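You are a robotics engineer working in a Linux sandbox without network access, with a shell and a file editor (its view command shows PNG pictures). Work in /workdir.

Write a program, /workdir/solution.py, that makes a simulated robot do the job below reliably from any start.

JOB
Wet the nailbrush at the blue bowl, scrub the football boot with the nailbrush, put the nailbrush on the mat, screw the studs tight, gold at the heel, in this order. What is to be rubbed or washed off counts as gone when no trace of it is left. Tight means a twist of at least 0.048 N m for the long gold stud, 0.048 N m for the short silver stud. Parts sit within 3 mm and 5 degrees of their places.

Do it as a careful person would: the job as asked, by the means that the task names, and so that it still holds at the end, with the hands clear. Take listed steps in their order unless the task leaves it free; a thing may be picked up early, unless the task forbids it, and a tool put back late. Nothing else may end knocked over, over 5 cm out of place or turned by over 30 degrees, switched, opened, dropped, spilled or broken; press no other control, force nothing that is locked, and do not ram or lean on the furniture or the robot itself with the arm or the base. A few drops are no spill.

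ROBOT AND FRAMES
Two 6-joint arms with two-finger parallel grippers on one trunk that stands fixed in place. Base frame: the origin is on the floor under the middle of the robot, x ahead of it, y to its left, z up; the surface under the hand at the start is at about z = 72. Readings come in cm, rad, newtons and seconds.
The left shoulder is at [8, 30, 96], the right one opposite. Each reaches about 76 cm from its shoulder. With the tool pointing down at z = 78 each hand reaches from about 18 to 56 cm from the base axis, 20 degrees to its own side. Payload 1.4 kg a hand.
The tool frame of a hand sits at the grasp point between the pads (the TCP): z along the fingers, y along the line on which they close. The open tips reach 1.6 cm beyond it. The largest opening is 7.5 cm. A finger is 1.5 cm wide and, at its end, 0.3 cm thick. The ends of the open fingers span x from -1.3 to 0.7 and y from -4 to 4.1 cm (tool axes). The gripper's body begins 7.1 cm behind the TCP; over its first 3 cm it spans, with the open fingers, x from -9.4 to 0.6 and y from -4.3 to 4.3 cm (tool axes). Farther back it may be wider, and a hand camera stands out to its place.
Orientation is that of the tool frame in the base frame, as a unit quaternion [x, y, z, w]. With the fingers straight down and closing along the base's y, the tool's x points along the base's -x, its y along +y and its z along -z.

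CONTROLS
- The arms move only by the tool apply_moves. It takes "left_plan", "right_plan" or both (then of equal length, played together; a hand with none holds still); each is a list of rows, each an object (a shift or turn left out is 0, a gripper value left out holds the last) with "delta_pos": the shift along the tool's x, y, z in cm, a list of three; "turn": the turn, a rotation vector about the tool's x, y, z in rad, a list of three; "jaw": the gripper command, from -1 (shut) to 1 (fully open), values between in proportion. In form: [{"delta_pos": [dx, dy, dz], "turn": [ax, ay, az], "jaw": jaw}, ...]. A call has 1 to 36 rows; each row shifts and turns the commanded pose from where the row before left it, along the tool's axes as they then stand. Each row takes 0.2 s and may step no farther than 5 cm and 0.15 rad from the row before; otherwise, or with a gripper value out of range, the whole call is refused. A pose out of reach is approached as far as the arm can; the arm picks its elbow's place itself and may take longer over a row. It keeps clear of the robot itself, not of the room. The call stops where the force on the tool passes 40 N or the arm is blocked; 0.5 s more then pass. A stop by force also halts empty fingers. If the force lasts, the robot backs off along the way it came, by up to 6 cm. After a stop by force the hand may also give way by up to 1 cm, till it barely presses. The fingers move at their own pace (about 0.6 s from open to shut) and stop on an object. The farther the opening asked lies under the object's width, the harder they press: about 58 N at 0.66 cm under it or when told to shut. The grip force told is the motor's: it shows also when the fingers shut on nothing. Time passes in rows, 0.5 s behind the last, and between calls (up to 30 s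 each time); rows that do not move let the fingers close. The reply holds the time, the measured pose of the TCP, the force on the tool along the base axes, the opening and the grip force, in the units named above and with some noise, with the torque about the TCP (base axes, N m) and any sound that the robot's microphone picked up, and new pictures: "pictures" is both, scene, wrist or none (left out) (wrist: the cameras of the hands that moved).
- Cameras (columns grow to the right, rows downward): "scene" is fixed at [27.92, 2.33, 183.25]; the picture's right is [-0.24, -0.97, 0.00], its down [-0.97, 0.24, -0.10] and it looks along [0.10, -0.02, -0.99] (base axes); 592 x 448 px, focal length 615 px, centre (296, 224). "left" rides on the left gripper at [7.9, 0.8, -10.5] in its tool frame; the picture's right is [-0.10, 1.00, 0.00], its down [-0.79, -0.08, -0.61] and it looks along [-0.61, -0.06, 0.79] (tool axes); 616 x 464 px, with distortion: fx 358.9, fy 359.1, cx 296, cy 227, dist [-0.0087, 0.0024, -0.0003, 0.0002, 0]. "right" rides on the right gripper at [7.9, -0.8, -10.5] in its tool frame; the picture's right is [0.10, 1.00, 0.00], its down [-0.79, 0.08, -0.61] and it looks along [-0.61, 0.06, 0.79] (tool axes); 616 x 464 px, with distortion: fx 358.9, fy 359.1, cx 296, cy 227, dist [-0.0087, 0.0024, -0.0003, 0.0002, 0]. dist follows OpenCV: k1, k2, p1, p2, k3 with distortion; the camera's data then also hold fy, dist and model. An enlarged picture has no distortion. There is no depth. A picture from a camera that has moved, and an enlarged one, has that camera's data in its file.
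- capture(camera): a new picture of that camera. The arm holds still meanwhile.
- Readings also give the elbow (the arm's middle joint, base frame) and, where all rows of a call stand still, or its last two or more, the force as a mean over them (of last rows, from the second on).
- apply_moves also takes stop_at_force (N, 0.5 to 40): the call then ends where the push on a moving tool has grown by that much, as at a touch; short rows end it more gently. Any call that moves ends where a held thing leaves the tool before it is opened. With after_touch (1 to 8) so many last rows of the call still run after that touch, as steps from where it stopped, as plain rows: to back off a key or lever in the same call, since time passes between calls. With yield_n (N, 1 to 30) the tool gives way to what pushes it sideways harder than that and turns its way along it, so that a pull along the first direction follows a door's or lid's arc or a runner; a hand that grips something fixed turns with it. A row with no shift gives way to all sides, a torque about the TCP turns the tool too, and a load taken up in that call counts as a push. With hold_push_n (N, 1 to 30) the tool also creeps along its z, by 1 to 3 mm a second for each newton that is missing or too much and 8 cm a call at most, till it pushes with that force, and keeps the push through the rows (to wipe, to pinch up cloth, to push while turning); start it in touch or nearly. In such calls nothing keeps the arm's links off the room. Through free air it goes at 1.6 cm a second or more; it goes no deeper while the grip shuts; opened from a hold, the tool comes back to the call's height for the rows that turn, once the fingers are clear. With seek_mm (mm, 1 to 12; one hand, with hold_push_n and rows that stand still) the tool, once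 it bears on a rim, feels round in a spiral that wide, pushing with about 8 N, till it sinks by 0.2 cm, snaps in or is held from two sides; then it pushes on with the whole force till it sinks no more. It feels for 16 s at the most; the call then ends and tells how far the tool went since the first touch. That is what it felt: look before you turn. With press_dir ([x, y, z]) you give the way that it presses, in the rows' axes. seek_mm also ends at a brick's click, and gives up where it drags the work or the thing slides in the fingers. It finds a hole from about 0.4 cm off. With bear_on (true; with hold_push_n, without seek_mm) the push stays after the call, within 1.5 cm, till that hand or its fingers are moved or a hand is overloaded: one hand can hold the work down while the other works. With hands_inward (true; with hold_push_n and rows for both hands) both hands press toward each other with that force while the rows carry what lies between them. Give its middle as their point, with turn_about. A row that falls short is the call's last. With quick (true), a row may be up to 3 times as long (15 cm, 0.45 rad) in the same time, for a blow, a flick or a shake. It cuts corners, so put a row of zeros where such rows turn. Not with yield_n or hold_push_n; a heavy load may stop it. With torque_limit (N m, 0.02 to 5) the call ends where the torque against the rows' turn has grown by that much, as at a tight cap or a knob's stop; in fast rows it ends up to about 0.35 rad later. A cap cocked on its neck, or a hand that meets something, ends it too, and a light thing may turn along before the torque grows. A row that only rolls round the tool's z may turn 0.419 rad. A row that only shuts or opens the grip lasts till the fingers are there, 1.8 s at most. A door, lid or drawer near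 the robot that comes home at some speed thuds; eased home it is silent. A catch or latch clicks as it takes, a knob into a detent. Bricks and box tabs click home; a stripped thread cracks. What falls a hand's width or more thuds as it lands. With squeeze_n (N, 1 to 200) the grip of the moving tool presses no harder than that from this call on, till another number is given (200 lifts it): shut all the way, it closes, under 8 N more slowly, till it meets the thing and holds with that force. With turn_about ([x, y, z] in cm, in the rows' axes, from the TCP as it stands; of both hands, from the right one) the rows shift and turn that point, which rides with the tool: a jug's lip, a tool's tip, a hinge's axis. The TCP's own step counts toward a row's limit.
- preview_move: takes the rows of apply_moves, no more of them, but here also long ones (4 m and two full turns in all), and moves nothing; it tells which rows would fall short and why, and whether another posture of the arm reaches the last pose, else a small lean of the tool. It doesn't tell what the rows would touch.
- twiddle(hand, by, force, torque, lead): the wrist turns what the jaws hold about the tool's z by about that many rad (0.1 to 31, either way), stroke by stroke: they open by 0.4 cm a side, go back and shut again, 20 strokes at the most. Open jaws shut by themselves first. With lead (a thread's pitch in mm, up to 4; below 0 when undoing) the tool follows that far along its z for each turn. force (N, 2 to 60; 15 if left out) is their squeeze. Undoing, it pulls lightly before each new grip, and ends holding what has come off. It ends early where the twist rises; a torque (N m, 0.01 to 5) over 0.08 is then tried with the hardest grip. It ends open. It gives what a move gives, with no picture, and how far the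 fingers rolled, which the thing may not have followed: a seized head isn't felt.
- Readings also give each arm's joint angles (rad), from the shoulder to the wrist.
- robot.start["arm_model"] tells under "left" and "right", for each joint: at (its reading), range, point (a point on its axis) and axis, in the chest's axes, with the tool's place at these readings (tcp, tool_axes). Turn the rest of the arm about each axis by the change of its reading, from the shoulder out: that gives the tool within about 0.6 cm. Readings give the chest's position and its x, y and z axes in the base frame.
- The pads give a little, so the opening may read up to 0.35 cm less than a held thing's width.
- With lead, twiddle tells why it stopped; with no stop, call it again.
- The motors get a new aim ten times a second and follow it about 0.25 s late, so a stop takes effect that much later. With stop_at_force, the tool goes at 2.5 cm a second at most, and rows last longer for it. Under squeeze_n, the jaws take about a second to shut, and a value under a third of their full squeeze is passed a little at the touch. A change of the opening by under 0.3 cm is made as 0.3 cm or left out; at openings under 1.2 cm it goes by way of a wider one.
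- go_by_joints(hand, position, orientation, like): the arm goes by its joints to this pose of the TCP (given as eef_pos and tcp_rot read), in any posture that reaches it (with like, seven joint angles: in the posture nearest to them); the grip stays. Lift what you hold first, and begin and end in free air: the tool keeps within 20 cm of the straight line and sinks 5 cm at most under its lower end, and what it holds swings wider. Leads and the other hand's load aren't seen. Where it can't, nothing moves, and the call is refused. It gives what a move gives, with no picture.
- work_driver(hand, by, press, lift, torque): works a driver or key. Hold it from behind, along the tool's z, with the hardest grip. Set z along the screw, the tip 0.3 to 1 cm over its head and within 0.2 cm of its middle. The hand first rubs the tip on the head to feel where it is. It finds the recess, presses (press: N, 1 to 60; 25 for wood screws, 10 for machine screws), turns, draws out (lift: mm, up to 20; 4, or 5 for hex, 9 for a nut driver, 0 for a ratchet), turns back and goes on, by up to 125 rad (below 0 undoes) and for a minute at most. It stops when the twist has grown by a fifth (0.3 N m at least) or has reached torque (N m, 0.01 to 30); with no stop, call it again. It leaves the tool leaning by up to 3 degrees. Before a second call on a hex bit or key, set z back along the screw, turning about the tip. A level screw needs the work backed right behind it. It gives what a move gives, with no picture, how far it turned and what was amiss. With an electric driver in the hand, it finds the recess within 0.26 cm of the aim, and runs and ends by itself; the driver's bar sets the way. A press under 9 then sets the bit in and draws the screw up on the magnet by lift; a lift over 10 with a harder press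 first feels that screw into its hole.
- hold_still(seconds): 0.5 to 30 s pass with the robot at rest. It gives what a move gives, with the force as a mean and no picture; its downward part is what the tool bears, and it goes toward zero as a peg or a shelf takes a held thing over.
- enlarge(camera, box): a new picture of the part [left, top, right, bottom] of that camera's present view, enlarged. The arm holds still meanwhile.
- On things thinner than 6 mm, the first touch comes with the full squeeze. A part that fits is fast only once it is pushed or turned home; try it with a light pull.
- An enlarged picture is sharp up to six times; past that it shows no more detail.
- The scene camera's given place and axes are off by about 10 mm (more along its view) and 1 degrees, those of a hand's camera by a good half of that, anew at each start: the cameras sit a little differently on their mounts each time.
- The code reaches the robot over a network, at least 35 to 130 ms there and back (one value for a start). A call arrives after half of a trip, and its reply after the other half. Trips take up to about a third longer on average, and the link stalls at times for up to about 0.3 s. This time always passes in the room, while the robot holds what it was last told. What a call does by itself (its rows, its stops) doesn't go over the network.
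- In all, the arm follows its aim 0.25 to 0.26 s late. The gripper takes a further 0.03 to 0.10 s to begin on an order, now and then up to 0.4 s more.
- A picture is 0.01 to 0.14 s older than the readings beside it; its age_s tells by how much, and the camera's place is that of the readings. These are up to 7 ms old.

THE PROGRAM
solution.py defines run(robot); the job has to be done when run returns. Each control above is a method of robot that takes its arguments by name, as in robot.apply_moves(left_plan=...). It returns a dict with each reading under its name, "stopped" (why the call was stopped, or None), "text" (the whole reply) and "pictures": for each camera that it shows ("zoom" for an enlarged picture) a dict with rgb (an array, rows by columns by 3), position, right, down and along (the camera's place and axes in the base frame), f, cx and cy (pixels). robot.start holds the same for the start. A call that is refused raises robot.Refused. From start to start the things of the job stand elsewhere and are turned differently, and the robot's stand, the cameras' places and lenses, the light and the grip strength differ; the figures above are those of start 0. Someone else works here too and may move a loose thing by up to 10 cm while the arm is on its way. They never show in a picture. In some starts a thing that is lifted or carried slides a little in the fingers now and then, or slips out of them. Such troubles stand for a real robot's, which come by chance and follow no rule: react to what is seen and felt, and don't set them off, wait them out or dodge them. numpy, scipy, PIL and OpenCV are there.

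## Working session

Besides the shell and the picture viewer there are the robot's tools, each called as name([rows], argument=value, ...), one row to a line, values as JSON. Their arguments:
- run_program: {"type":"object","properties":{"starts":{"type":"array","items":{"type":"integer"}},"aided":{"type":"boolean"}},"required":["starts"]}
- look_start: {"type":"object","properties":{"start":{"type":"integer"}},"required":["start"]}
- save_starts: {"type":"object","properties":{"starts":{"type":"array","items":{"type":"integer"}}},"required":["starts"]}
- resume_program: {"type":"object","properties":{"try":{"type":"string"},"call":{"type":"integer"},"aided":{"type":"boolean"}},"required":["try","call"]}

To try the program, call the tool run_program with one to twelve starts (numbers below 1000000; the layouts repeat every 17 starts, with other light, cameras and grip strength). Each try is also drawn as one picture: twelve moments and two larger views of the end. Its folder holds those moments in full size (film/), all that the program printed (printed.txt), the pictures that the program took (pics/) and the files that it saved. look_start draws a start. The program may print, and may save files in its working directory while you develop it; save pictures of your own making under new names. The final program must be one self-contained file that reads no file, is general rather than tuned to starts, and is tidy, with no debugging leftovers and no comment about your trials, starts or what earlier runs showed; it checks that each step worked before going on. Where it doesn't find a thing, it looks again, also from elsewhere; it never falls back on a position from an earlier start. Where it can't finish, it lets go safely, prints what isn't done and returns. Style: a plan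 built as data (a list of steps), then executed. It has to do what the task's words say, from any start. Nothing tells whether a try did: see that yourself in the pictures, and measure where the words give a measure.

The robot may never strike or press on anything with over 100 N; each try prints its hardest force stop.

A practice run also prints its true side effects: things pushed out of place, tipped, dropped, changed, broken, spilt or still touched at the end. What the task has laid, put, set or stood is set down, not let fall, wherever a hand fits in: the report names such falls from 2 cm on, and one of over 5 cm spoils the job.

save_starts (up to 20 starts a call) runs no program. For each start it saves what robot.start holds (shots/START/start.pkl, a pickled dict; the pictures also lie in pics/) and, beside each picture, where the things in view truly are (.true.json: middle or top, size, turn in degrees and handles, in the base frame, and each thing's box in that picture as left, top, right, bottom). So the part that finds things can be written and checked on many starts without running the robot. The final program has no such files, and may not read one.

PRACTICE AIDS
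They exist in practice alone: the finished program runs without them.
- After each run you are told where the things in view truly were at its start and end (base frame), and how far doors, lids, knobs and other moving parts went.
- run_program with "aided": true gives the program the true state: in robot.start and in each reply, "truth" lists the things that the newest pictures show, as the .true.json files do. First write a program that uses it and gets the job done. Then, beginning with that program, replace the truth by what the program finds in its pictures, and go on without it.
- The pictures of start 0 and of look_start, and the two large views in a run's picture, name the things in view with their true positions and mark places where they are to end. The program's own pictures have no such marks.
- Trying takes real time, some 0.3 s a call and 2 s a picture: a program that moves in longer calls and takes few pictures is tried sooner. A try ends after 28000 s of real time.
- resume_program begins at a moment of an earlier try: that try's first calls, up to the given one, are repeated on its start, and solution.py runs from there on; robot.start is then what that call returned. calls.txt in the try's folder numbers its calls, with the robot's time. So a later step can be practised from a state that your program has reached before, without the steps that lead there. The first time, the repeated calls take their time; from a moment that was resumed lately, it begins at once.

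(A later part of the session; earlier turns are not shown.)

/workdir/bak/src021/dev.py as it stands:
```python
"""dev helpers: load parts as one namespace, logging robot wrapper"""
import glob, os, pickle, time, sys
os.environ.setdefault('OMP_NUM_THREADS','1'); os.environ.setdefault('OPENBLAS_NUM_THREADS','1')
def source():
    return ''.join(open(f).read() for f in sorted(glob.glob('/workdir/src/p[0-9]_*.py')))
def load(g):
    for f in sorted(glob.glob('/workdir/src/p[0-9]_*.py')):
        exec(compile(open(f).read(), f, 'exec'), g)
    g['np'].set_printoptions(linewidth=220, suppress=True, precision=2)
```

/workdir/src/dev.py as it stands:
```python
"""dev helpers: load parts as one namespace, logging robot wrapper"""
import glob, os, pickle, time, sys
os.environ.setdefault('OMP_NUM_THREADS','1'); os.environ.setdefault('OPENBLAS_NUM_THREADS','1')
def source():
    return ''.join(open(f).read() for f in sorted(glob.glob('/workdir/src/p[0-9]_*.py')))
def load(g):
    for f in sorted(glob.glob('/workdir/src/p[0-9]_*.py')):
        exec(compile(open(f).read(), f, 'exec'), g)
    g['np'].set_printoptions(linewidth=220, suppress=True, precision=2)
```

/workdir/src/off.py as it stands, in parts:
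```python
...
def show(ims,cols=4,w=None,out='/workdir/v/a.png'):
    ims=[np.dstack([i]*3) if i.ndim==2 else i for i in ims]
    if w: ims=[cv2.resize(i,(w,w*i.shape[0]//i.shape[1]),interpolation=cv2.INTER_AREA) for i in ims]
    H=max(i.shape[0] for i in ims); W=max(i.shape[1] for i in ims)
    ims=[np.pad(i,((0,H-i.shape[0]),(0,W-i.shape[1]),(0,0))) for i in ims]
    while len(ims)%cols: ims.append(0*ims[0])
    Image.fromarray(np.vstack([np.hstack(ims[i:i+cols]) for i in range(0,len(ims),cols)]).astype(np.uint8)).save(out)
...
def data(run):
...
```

run_program(starts=[34,37,38,39,40,41,44,45,46,47,48,49], aided=true)

```text
start 34: the program ran to its end; ended at 49 s after 43 calls; force stops 0; side effects: none; picture: runs/022_start34/film.png
truly, at the start (base frame, cm): nailbrush middle [37.1, -24.2, 74.1], turned 94.0 degrees; blue bowl middle [54.9, -23.9, 74.5], turned -18.0 degrees; football boot middle [50.0, 9.0, 82.0], turned -90.0 degrees; mat top [36.5, -25.0, 72.3], turned -90.0 degrees; long gold stud middle [40.4, 15.7, 74.1], turned -122.0 degrees; long gold stud middle [28.1, 5.3, 72.8], turned 9.0 degrees; short silver stud middle [35.8, 26.9, 73.9], turned 66.0 degrees; short silver stud middle [37.5, 11.5, 74.3], turned -39.0 degrees; short silver stud middle [41.5, 4.5, 73.9], turned 89.0 degrees; short silver stud middle [42.5, -9.2, 73.9], turned 153.0 degrees; iron shoe last middle [50.0, 9.0, 79.0], turned -90.0 degrees; small green work board middle [45.0, 9.0, 72.9], turned -90.0 degrees; leaflet middle [80.9, 43.5, 85.3], turned -90.0 degrees
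truly, at the end (base frame, cm): nailbrush middle [37.1, -24.2, 74.1], turned 94.0 degrees; blue bowl middle [54.9, -23.9, 74.5], turned -18.0 degrees; football boot middle [50.0, 9.0, 82.0], turned -90.0 degrees; mat top [36.5, -25.0, 72.3], turned -90.0 degrees; long gold stud middle [40.4, 15.7, 74.1], turned -122.0 degrees; long gold stud middle [28.1, 5.3, 72.8], turned 9.0 degrees; short silver stud middle [35.8, 26.9, 73.9], turned 66.0 degrees; short silver stud middle [37.5, 11.5, 74.3], turned -39.0 degrees; short silver stud middle [41.5, 4.5, 73.9], turned 89.0 degrees; short silver stud middle [42.5, -9.2, 73.9], turned 153.0 degrees; small green work board middle [45.0, 9.0, 72.9], turned -90.0 degrees; iron shoe last middle [50.0, 9.0, 79.0], turned -90.0 degrees

start 37: the program ran to its end; ended at 53 s after 40 calls; force stops 0; side effects: none; picture: runs/022_start37/film.png
truly, at the start (base frame, cm): nailbrush middle [38.0, -23.5, 74.1], turned 91.0 degrees; blue bowl middle [58.7, -20.3, 74.5], turned -5.0 degrees; football boot middle [50.0, 14.0, 82.0], turned -90.0 degrees; mat top [36.5, -20.0, 72.3], turned -90.0 degrees; long gold stud middle [33.5, 24.5, 73.8], turned -76.0 degrees; long gold stud middle [40.5, 8.6, 74.1], turned -23.0 degrees; short silver stud middle [35.3, 30.7, 73.9], turned -113.0 degrees; short silver stud middle [39.5, 19.3, 73.9], turned 62.0 degrees; short silver stud middle [35.4, 2.2, 73.8], turned 48.0 degrees; short silver stud middle [48.4, -1.2, 73.9], turned -46.0 degrees; iron shoe last middle [50.0, 14.0, 79.0], turned -90.0 degrees; small green work board middle [45.0, 14.0, 72.9], turned -90.0 degrees; leaflet middle [80.9, 48.5, 85.3], turned -90.0 degrees
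truly, at the end (base frame, cm): nailbrush middle [38.0, -23.5, 74.1], turned 91.0 degrees; blue bowl middle [58.7, -20.3, 74.5], turned -5.0 degrees; football boot middle [50.0, 14.0, 82.0], turned -90.0 degrees; mat top [36.5, -20.0, 72.3], turned -90.0 degrees; long gold stud middle [33.5, 24.5, 73.8], turned -76.0 degrees; long gold stud middle [40.5, 8.6, 74.1], turned -23.0 degrees; short silver stud middle [35.3, 30.7, 73.9], turned -113.0 degrees; short silver stud middle [39.5, 19.3, 73.9], turned 62.0 degrees; short silver stud middle [35.4, 2.2, 73.8], turned 48.0 degrees; short silver stud middle [48.4, -1.2, 73.9], turned -46.0 degrees; small green work board middle [45.0, 14.0, 72.9], turned -90.0 degrees; iron shoe last middle [50.0, 14.0, 79.0], turned -90.0 degrees

start 38: the program ran to its end; ended at 45 s after 41 calls; force stops 0; side effects: none; picture: runs/022_start38/film.png
truly, at the start (base frame, cm): nailbrush middle [42.9, -14.5, 74.1], turned -25.0 degrees; blue bowl middle [70.3, -14.5, 74.5], turned -104.0 degrees; football boot middle [60.0, 19.0, 82.0], turned -90.0 degrees; mat top [46.5, -15.0, 72.3], turned -90.0 degrees; long gold stud middle [52.2, 33.4, 74.1], turned -178.0 degrees; long gold stud middle [44.9, 15.6, 74.1], turned 124.0 degrees; short silver stud middle [37.1, 38.7, 72.8], turned 124.0 degrees; short silver stud middle [45.2, 22.2, 73.9], turned 110.0 degrees; short silver stud middle [47.5, 11.5, 74.3], turned -22.0 degrees; short silver stud middle [44.2, 5.9, 73.9], turned 123.0 degrees; small green work board middle [55.0, 19.0, 72.9], turned -90.0 degrees; iron shoe last middle [60.0, 19.0, 79.0], turned -90.0 degrees
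truly, at the end (base frame, cm): nailbrush middle [42.9, -14.5, 74.1], turned -25.0 degrees; blue bowl middle [70.3, -14.5, 74.5], turned -104.0 degrees; football boot middle [60.0, 19.0, 82.0], turned -90.0 degrees; mat top [46.5, -15.0, 72.3], turned -90.0 degrees; long gold stud middle [52.2, 33.4, 74.1], turned -178.0 degrees; long gold stud middle [44.9, 15.6, 74.1], turned 124.0 degrees; short silver stud middle [37.1, 38.7, 72.8], turned 124.0 degrees; short silver stud middle [45.2, 22.2, 73.9], turned 110.0 degrees; short silver stud middle [47.5, 11.5, 74.3], turned -22.0 degrees; short silver stud middle [44.2, 5.9, 73.9], turned 123.0 degrees; small green work board middle [55.0, 19.0, 72.9], turned -90.0 degrees; iron shoe last middle [60.0, 19.0, 79.0], turned -90.0 degrees

start 39: the program ran to its end; ended at 53 s after 38 calls; force stops 0; side effects: none; picture: runs/022_start39/film.png
truly, at the start (base frame, cm): nailbrush middle [35.1, -18.9, 74.1], turned 28.0 degrees; blue bowl middle [51.5, -18.5, 74.5], turned 93.0 degrees; football boot middle [50.0, 14.0, 82.0], turned -90.0 degrees; mat top [36.5, -20.0, 72.3], turned -90.0 degrees; long gold stud middle [32.2, 24.1, 74.1], turned -54.0 degrees; long gold stud middle [39.8, 8.4, 74.1], turned 130.0 degrees; short silver stud middle [36.3, 29.4, 73.9], turned 139.0 degrees; short silver stud middle [40.3, 20.3, 73.7], turned 79.0 degrees; short silver stud middle [32.7, 6.8, 73.9], turned -57.0 degrees; short silver stud middle [41.9, 1.4, 73.9], turned -159.0 degrees; iron shoe last middle [50.0, 14.0, 79.0], turned -90.0 degrees; small green work board middle [45.0, 14.0, 72.9], turned -90.0 degrees; leaflet middle [80.9, 48.5, 85.3], turned -90.0 degrees
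truly, at the end (base frame, cm): nailbrush middle [35.1, -18.9, 74.1], turned 28.0 degrees; blue bowl middle [51.5, -18.5, 74.5], turned 93.0 degrees; football boot middle [50.0, 14.0, 82.0], turned -90.0 degrees; mat top [36.5, -20.0, 72.3], turned -90.0 degrees; long gold stud middle [32.2, 24.1, 74.1], turned -54.0 degrees; long gold stud middle [39.8, 8.4, 74.1], turned 130.0 degrees; short silver stud middle [36.3, 29.4, 73.9], turned 139.0 degrees; short silver stud middle [40.3, 20.3, 73.7], turned 79.0 degrees; short silver stud middle [32.7, 6.8, 73.9], turned -57.0 degrees; short silver stud middle [41.9, 1.4, 73.9], turned -159.0 degrees; small green work board middle [45.0, 14.0, 72.9], turned -90.0 degrees; iron shoe last middle [50.0, 14.0, 79.0], turned -90.0 degrees

start 40: the program ran to its end; ended at 47 s after 37 calls; force stops 0; side effects: none; picture: runs/022_start40/film.png
truly, at the start (base frame, cm): nailbrush middle [46.8, -19.3, 74.1], turned 119.0 degrees; blue bowl middle [62.5, -22.9, 74.5], turned -143.0 degrees; football boot middle [55.0, 14.0, 82.0], turned -90.0 degrees; mat top [41.5, -20.0, 72.3], turned -90.0 degrees; long gold stud middle [35.0, 19.6, 72.8], turned 99.0 degrees; long gold stud middle [39.0, 11.7, 74.1], turned 87.0 degrees; short silver stud middle [38.3, 27.0, 73.9], turned 23.0 degrees; short silver stud middle [42.5, 16.5, 74.3], turned -39.0 degrees; short silver stud middle [34.8, 6.8, 72.9], turned -121.0 degrees; short silver stud middle [41.4, -2.5, 73.9], turned -140.0 degrees; iron shoe last middle [55.0, 14.0, 79.0], turned -90.0 degrees; small green work board middle [50.0, 14.0, 72.9], turned -90.0 degrees
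truly, at the end (base frame, cm): nailbrush middle [46.8, -19.3, 74.1], turned 119.0 degrees; blue bowl middle [62.5, -22.9, 74.5], turned -143.0 degrees; football boot middle [55.0, 14.0, 82.0], turned -90.0 degrees; mat top [41.5, -20.0, 72.3], turned -90.0 degrees; long gold stud middle [35.0, 19.6, 72.8], turned 99.0 degrees; long gold stud middle [39.0, 11.7, 74.1], turned 87.0 degrees; short silver stud middle [38.3, 27.0, 73.9], turned 23.0 degrees; short silver stud middle [42.5, 16.5, 74.3], turned -39.0 degrees; short silver stud middle [34.8, 6.8, 72.9], turned -121.0 degrees; short silver stud middle [41.4, -2.5, 73.9], turned -140.0 degrees; small green work board middle [50.0, 14.0, 72.9], turned -90.0 degrees; iron shoe last middle [55.0, 14.0, 79.0], turned -90.0 degrees

start 41: the program ran to its end; ended at 56 s after 41 calls; force stops 0; side effects: none; picture: runs/022_start41/film.png
truly, at the start (base frame, cm): nailbrush middle [31.2, -10.4, 74.1], turned -70.0 degrees; blue bowl middle [51.6, -13.8, 74.5], turned 90.0 degrees; football boot middle [50.0, 19.0, 82.0], turned -90.0 degrees; mat top [36.5, -15.0, 72.3], turned -90.0 degrees; long gold stud middle [37.5, 26.5, 74.5], turned -90.0 degrees; long gold stud middle [33.4, 16.3, 74.1], turned -130.0 degrees; short silver stud middle [28.8, 34.4, 73.0], turned 55.0 degrees; short silver stud middle [40.0, 18.0, 73.9], turned 82.0 degrees; short silver stud middle [30.9, 10.9, 73.0], turned -142.0 degrees; short silver stud middle [36.2, -0.3, 73.9], turned 11.0 degrees; iron shoe last middle [50.0, 19.0, 79.0], turned -90.0 degrees; small green work board middle [45.0, 19.0, 72.9], turned -90.0 degrees
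truly, at the end (base frame, cm): nailbrush middle [31.2, -10.4, 74.1], turned -70.0 degrees; blue bowl middle [51.6, -13.8, 74.5], turned 90.0 degrees; football boot middle [50.0, 19.0, 82.0], turned -90.0 degrees; mat top [36.5, -15.0, 72.3], turned -90.0 degrees; long gold stud middle [37.5, 26.5, 74.5], turned -90.0 degrees; long gold stud middle [33.4, 16.3, 74.1], turned -130.0 degrees; short silver stud middle [28.8, 34.4, 73.0], turned 55.0 degrees; short silver stud middle [30.9, 10.9, 73.0], turned -142.0 degrees; short silver stud middle [36.2, -0.3, 73.9], turned 11.0 degrees; iron shoe last middle [50.0, 19.0, 79.0], turned -90.0 degrees; small green work board middle [45.0, 19.0, 72.9], turned -90.0 degrees; leaflet middle [80.9, 53.5, 85.3], turned -90.0 degrees; leaflet middle [80.9, 8.5, 85.3], turned -90.0 degrees

start 44: the program ran to its end; ended at 47 s after 43 calls; force stops 0; side effects: none; picture: runs/022_start44/film.png
truly, at the start (base frame, cm): nailbrush middle [44.0, -20.1, 74.1], turned -69.0 degrees; blue bowl middle [58.6, -23.8, 74.5], turned -49.0 degrees; football boot middle [60.0, 9.0, 82.0], turned -90.0 degrees; mat top [46.5, -25.0, 72.3], turned -90.0 degrees; long gold stud middle [39.4, 16.0, 72.8], turned -117.0 degrees; long gold stud middle [51.6, 4.3, 74.1], turned -42.0 degrees; short silver stud middle [37.4, 30.5, 72.8], turned 27.0 degrees; short silver stud middle [51.7, 11.3, 73.9], turned 140.0 degrees; short silver stud middle [42.9, 1.0, 73.9], turned -115.0 degrees; short silver stud middle [48.3, -7.5, 73.9], turned 60.0 degrees; small green work board middle [55.0, 9.0, 72.9], turned -90.0 degrees; iron shoe last middle [60.0, 9.0, 79.0], turned -90.0 degrees
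truly, at the end (base frame, cm): nailbrush middle [44.0, -20.1, 74.1], turned -69.0 degrees; blue bowl middle [58.6, -23.8, 74.5], turned -49.0 degrees; football boot middle [60.0, 9.0, 82.0], turned -90.0 degrees; mat top [46.5, -25.0, 72.3], turned -90.0 degrees; long gold stud middle [39.4, 16.0, 72.8], turned -117.0 degrees; long gold stud middle [51.6, 4.3, 74.1], turned -42.0 degrees; short silver stud middle [37.4, 30.5, 72.8], turned 27.0 degrees; short silver stud middle [51.7, 11.3, 73.9], turned 140.0 degrees; short silver stud middle [42.9, 1.0, 73.9], turned -115.0 degrees; short silver stud middle [48.3, -7.5, 73.9], turned 60.0 degrees; small green work board middle [55.0, 9.0, 72.9], turned -90.0 degrees; iron shoe last middle [60.0, 9.0, 79.0], turned -90.0 degrees

start 45: the program ran to its end; ended at 53 s after 37 calls; force stops 0; side effects: none; picture: runs/022_start45/film.png
truly, at the start (base frame, cm): nailbrush middle [34.8, -30.1, 74.1], turned 14.0 degrees; blue bowl middle [51.3, -22.0, 74.5], turned 88.0 degrees; football boot middle [50.0, 9.0, 82.0], turned -90.0 degrees; mat top [36.5, -25.0, 72.3], turned -90.0 degrees; long gold stud middle [29.7, 18.5, 72.9], turned 67.0 degrees; long gold stud middle [33.2, 4.1, 74.1], turned -130.0 degrees; short silver stud middle [40.9, 21.5, 73.9], turned -79.0 degrees; short silver stud middle [39.7, 11.8, 73.8], turned 56.0 degrees; short silver stud middle [42.0, -3.5, 73.9], turned 89.0 degrees; short silver stud middle [37.3, -10.4, 73.9], turned 137.0 degrees; iron shoe last middle [50.0, 9.0, 79.0], turned -90.0 degrees; small green work board middle [45.0, 9.0, 72.9], turned -90.0 degrees; leaflet middle [80.9, 43.5, 85.3], turned -90.0 degrees
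truly, at the end (base frame, cm): nailbrush middle [34.8, -30.1, 74.1], turned 14.0 degrees; blue bowl middle [51.3, -22.0, 74.5], turned 88.0 degrees; football boot middle [50.0, 9.0, 82.0], turned -90.0 degrees; mat top [36.5, -25.0, 72.3], turned -90.0 degrees; long gold stud middle [29.7, 18.5, 72.9], turned 67.0 degrees; long gold stud middle [33.2, 4.1, 74.1], turned -130.0 degrees; short silver stud middle [40.9, 21.5, 73.9], turned -79.0 degrees; short silver stud middle [39.7, 11.8, 73.8], turned 56.0 degrees; short silver stud middle [42.0, -3.5, 73.9], turned 89.0 degrees; short silver stud middle [37.3, -10.4, 73.9], turned 137.0 degrees; small green work board middle [45.0, 9.0, 72.9], turned -90.0 degrees; iron shoe last middle [50.0, 9.0, 79.0], turned -90.0 degrees

start 46: the program ran to its end; ended at 50 s after 40 calls; force stops 0; side effects: none; picture: runs/022_start46/film.png
truly, at the start (base frame, cm): nailbrush middle [40.7, -17.7, 74.1], turned -82.0 degrees; blue bowl middle [55.0, -13.6, 74.5], turned -66.0 degrees; football boot middle [55.0, 19.0, 82.0], turned -90.0 degrees; mat top [41.5, -15.0, 72.3], turned -90.0 degrees; long gold stud middle [45.0, 34.3, 74.1], turned -12.0 degrees; long gold stud middle [45.7, 17.1, 74.1], turned 75.0 degrees; short silver stud middle [44.5, 40.1, 73.9], turned -133.0 degrees; short silver stud middle [37.4, 24.9, 73.9], turned -94.0 degrees; short silver stud middle [33.7, 15.8, 73.0], turned -149.0 degrees; short silver stud middle [37.3, 5.5, 73.9], turned 50.0 degrees; small green work board middle [50.0, 19.0, 72.9], turned -90.0 degrees; iron shoe last middle [55.0, 19.0, 79.0], turned -90.0 degrees
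truly, at the end (base frame, cm): nailbrush middle [40.7, -17.7, 74.1], turned -82.0 degrees; blue bowl middle [55.0, -13.6, 74.5], turned -66.0 degrees; football boot middle [55.0, 19.0, 82.0], turned -90.0 degrees; mat top [41.5, -15.0, 72.3], turned -90.0 degrees; long gold stud middle [45.0, 34.3, 74.1], turned -12.0 degrees; long gold stud middle [45.7, 17.1, 74.1], turned 75.0 degrees; short silver stud middle [44.5, 40.1, 73.9], turned -133.0 degrees; short silver stud middle [37.4, 24.9, 73.9], turned -94.0 degrees; short silver stud middle [33.7, 15.8, 73.0], turned -149.0 degrees; short silver stud middle [37.3, 5.5, 73.9], turned 50.0 degrees; small green work board middle [50.0, 19.0, 72.9], turned -90.0 degrees; iron shoe last middle [55.0, 19.0, 79.0], turned -90.0 degrees

start 47: the program ran to its end; ended at 40 s after 42 calls; force stops 0; side effects: none; picture: runs/022_start47/film.png
truly, at the start (base frame, cm): nailbrush middle [49.6, -16.2, 74.1], turned 115.0 degrees; blue bowl middle [68.0, -17.5, 74.5], turned 27.0 degrees; football boot middle [60.0, 19.0, 82.0], turned -90.0 degrees; mat top [46.5, -15.0, 72.3], turned -90.0 degrees; long gold stud middle [39.4, 30.0, 72.8], turned -42.0 degrees; long gold stud middle [44.1, 19.9, 74.1], turned 154.0 degrees; short silver stud middle [54.6, 37.9, 73.9], turned -127.0 degrees; short silver stud middle [40.7, 24.3, 73.0], turned 68.0 degrees; short silver stud middle [51.6, 14.4, 73.9], turned 113.0 degrees; short silver stud middle [43.1, 5.0, 73.9], turned 136.0 degrees; small green work board middle [55.0, 19.0, 72.9], turned -90.0 degrees; iron shoe last middle [60.0, 19.0, 79.0], turned -90.0 degrees
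truly, at the end (base frame, cm): nailbrush middle [49.6, -16.2, 74.1], turned 115.0 degrees; blue bowl middle [68.0, -17.5, 74.5], turned 27.0 degrees; football boot middle [60.0, 19.0, 82.0], turned -90.0 degrees; mat top [46.5, -15.0, 72.3], turned -90.0 degrees; long gold stud middle [39.4, 30.0, 72.8], turned -42.0 degrees; long gold stud middle [44.1, 19.9, 74.1], turned 154.0 degrees; short silver stud middle [54.6, 37.9, 73.9], turned -127.0 degrees; short silver stud middle [40.7, 24.3, 73.0], turned 68.0 degrees; short silver stud middle [51.6, 14.4, 73.9], turned 113.0 degrees; short silver stud middle [43.1, 5.0, 73.9], turned 136.0 degrees; small green work board middle [55.0, 19.0, 72.9], turned -90.0 degrees; iron shoe last middle [60.0, 19.0, 79.0], turned -90.0 degrees

start 48: the program ran to its end; ended at 46 s after 38 calls; force stops 0; side effects: none; picture: runs/022_start48/film.png
truly, at the start (base frame, cm): nailbrush middle [40.6, -24.5, 74.1], turned 84.0 degrees; blue bowl middle [62.1, -21.0, 74.5], turned -162.0 degrees; football boot middle [55.0, 14.0, 82.0], turned -90.0 degrees; mat top [41.5, -20.0, 72.3], turned -90.0 degrees; long gold stud middle [40.8, 29.4, 74.0], turned -104.0 degrees; long gold stud middle [33.5, 11.3, 72.8], turned 46.0 degrees; short silver stud middle [39.0, 32.7, 73.9], turned -49.0 degrees; short silver stud middle [35.8, 21.2, 73.0], turned -46.0 degrees; short silver stud middle [37.8, 9.3, 73.9], turned -30.0 degrees; short silver stud middle [39.1, 1.5, 73.9], turned -9.0 degrees; iron shoe last middle [55.0, 14.0, 79.0], turned -90.0 degrees; small green work board middle [50.0, 14.0, 72.9], turned -90.0 degrees
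truly, at the end (base frame, cm): nailbrush middle [40.6, -24.5, 74.1], turned 84.0 degrees; blue bowl middle [62.1, -21.0, 74.5], turned -162.0 degrees; football boot middle [55.0, 14.0, 82.0], turned -90.0 degrees; mat top [41.5, -20.0, 72.3], turned -90.0 degrees; long gold stud middle [40.8, 29.4, 74.0], turned -104.0 degrees; long gold stud middle [33.5, 11.3, 72.8], turned 46.0 degrees; short silver stud middle [39.0, 32.7, 73.9], turned -49.0 degrees; short silver stud middle [35.8, 21.2, 73.0], turned -46.0 degrees; short silver stud middle [37.8, 9.3, 73.9], turned -30.0 degrees; short silver stud middle [39.1, 1.5, 73.9], turned -9.0 degrees; small green work board middle [50.0, 14.0, 72.9], turned -90.0 degrees; iron shoe last middle [55.0, 14.0, 79.0], turned -90.0 degrees

start 49: the program ran to its end; ended at 67 s after 43 calls; force stops 0; side effects: none; picture: runs/022_start49/film.png
truly, at the start (base frame, cm): nailbrush middle [29.7, -15.2, 74.1], turned -66.0 degrees; blue bowl middle [54.0, -19.3, 74.5], turned 116.0 degrees; football boot middle [45.0, 19.0, 82.0], turned -90.0 degrees; mat top [31.5, -15.0, 72.3], turned -90.0 degrees; long gold stud middle [37.1, 33.0, 74.1], turned -173.0 degrees; long gold stud middle [28.9, 21.8, 73.8], turned -104.0 degrees; short silver stud middle [41.4, 36.9, 73.9], turned 136.0 degrees; short silver stud middle [36.1, 24.2, 73.9], turned -71.0 degrees; short silver stud middle [37.1, 14.2, 73.9], turned 88.0 degrees; short silver stud middle [31.6, 3.7, 73.9], turned -28.0 degrees; iron shoe last middle [45.0, 19.0, 79.0], turned -90.0 degrees; small green work board middle [40.0, 19.0, 72.9], turned -90.0 degrees; leaflet middle [75.9, 8.5, 85.3], turned -90.0 degrees; leaflet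 middle [75.9, 53.5, 85.3], turned -90.0 degrees
truly, at the end (base frame, cm): nailbrush middle [29.7, -15.2, 74.1], turned -66.0 degrees; blue bowl middle [54.0, -19.3, 74.5], turned 116.0 degrees; football boot middle [45.0, 19.0, 82.0], turned -90.0 degrees; mat top [31.5, -15.0, 72.3], turned -90.0 degrees; long gold stud middle [37.1, 33.0, 74.1], turned -173.0 degrees; long gold stud middle [28.9, 21.8, 73.8], turned -104.0 degrees; short silver stud middle [41.4, 36.9, 73.9], turned 136.0 degrees; short silver stud middle [36.1, 24.2, 73.9], turned -71.0 degrees; short silver stud middle [37.1, 14.2, 73.9], turned 88.0 degrees; short silver stud middle [31.6, 3.7, 73.9], turned -28.0 degrees; small green work board middle [40.0, 19.0, 72.9], turned -90.0 degrees; iron shoe last middle [45.0, 19.0, 79.0], turned -90.0 degrees
```

```bash
cd /workdir; grep -hE "TROUBLE|todo|Error" runs/022_start*/log.txt | cut -c1-100 | tr '\n' ';'; grep -hc survey runs/022_start*/log.txt | tr '\n' ' '; cat runs/022_start49/log.txt | cut -c1-150; cat > /tmp/a.py <<'E'
exec(open('/workdir/src/off.py').read())
ims=[]
for n in (34,37,44,49):
    D=[d for d in data('/workdir/runs/022_start%d'%n) if d['tag']=='survey']
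    ims+=[d['view'].rgb for d in D[:3]]
show(ims,3,520)
E
python3 /tmp/a.py
```

```text
todo set() cpu 7.163096938;todo set() cpu 7.174792278;todo set() cpu 7.268211176;todo set() cpu 7.203166108;todo set() cpu 7.306471267;todo set() cpu 7.587622785;todo set() cpu 6.848365549;todo set() cpu 6.570000078;todo set() cpu 6.461930689;todo set() cpu 5.944275729;todo set() cpu 6.298373456;todo set() cpu 8.694357386;4 4 4 4 3 4 4 4 4 3 4 4 FROZEN state.pkl at call 26
off [-0.08  0.28  0.  ] 0.1527238185836308
survey 124 82 [ 25.36  19.9  103.44] t 55.2
survey 42 33 [19.61 33.63 98.38] t 58.5
survey 9 6 [25.22 48.36 97.07] t 61.7
survey 3 3 [ 17.76   4.59 103.07] t 66.8
todo set() cpu 8.694357386
```

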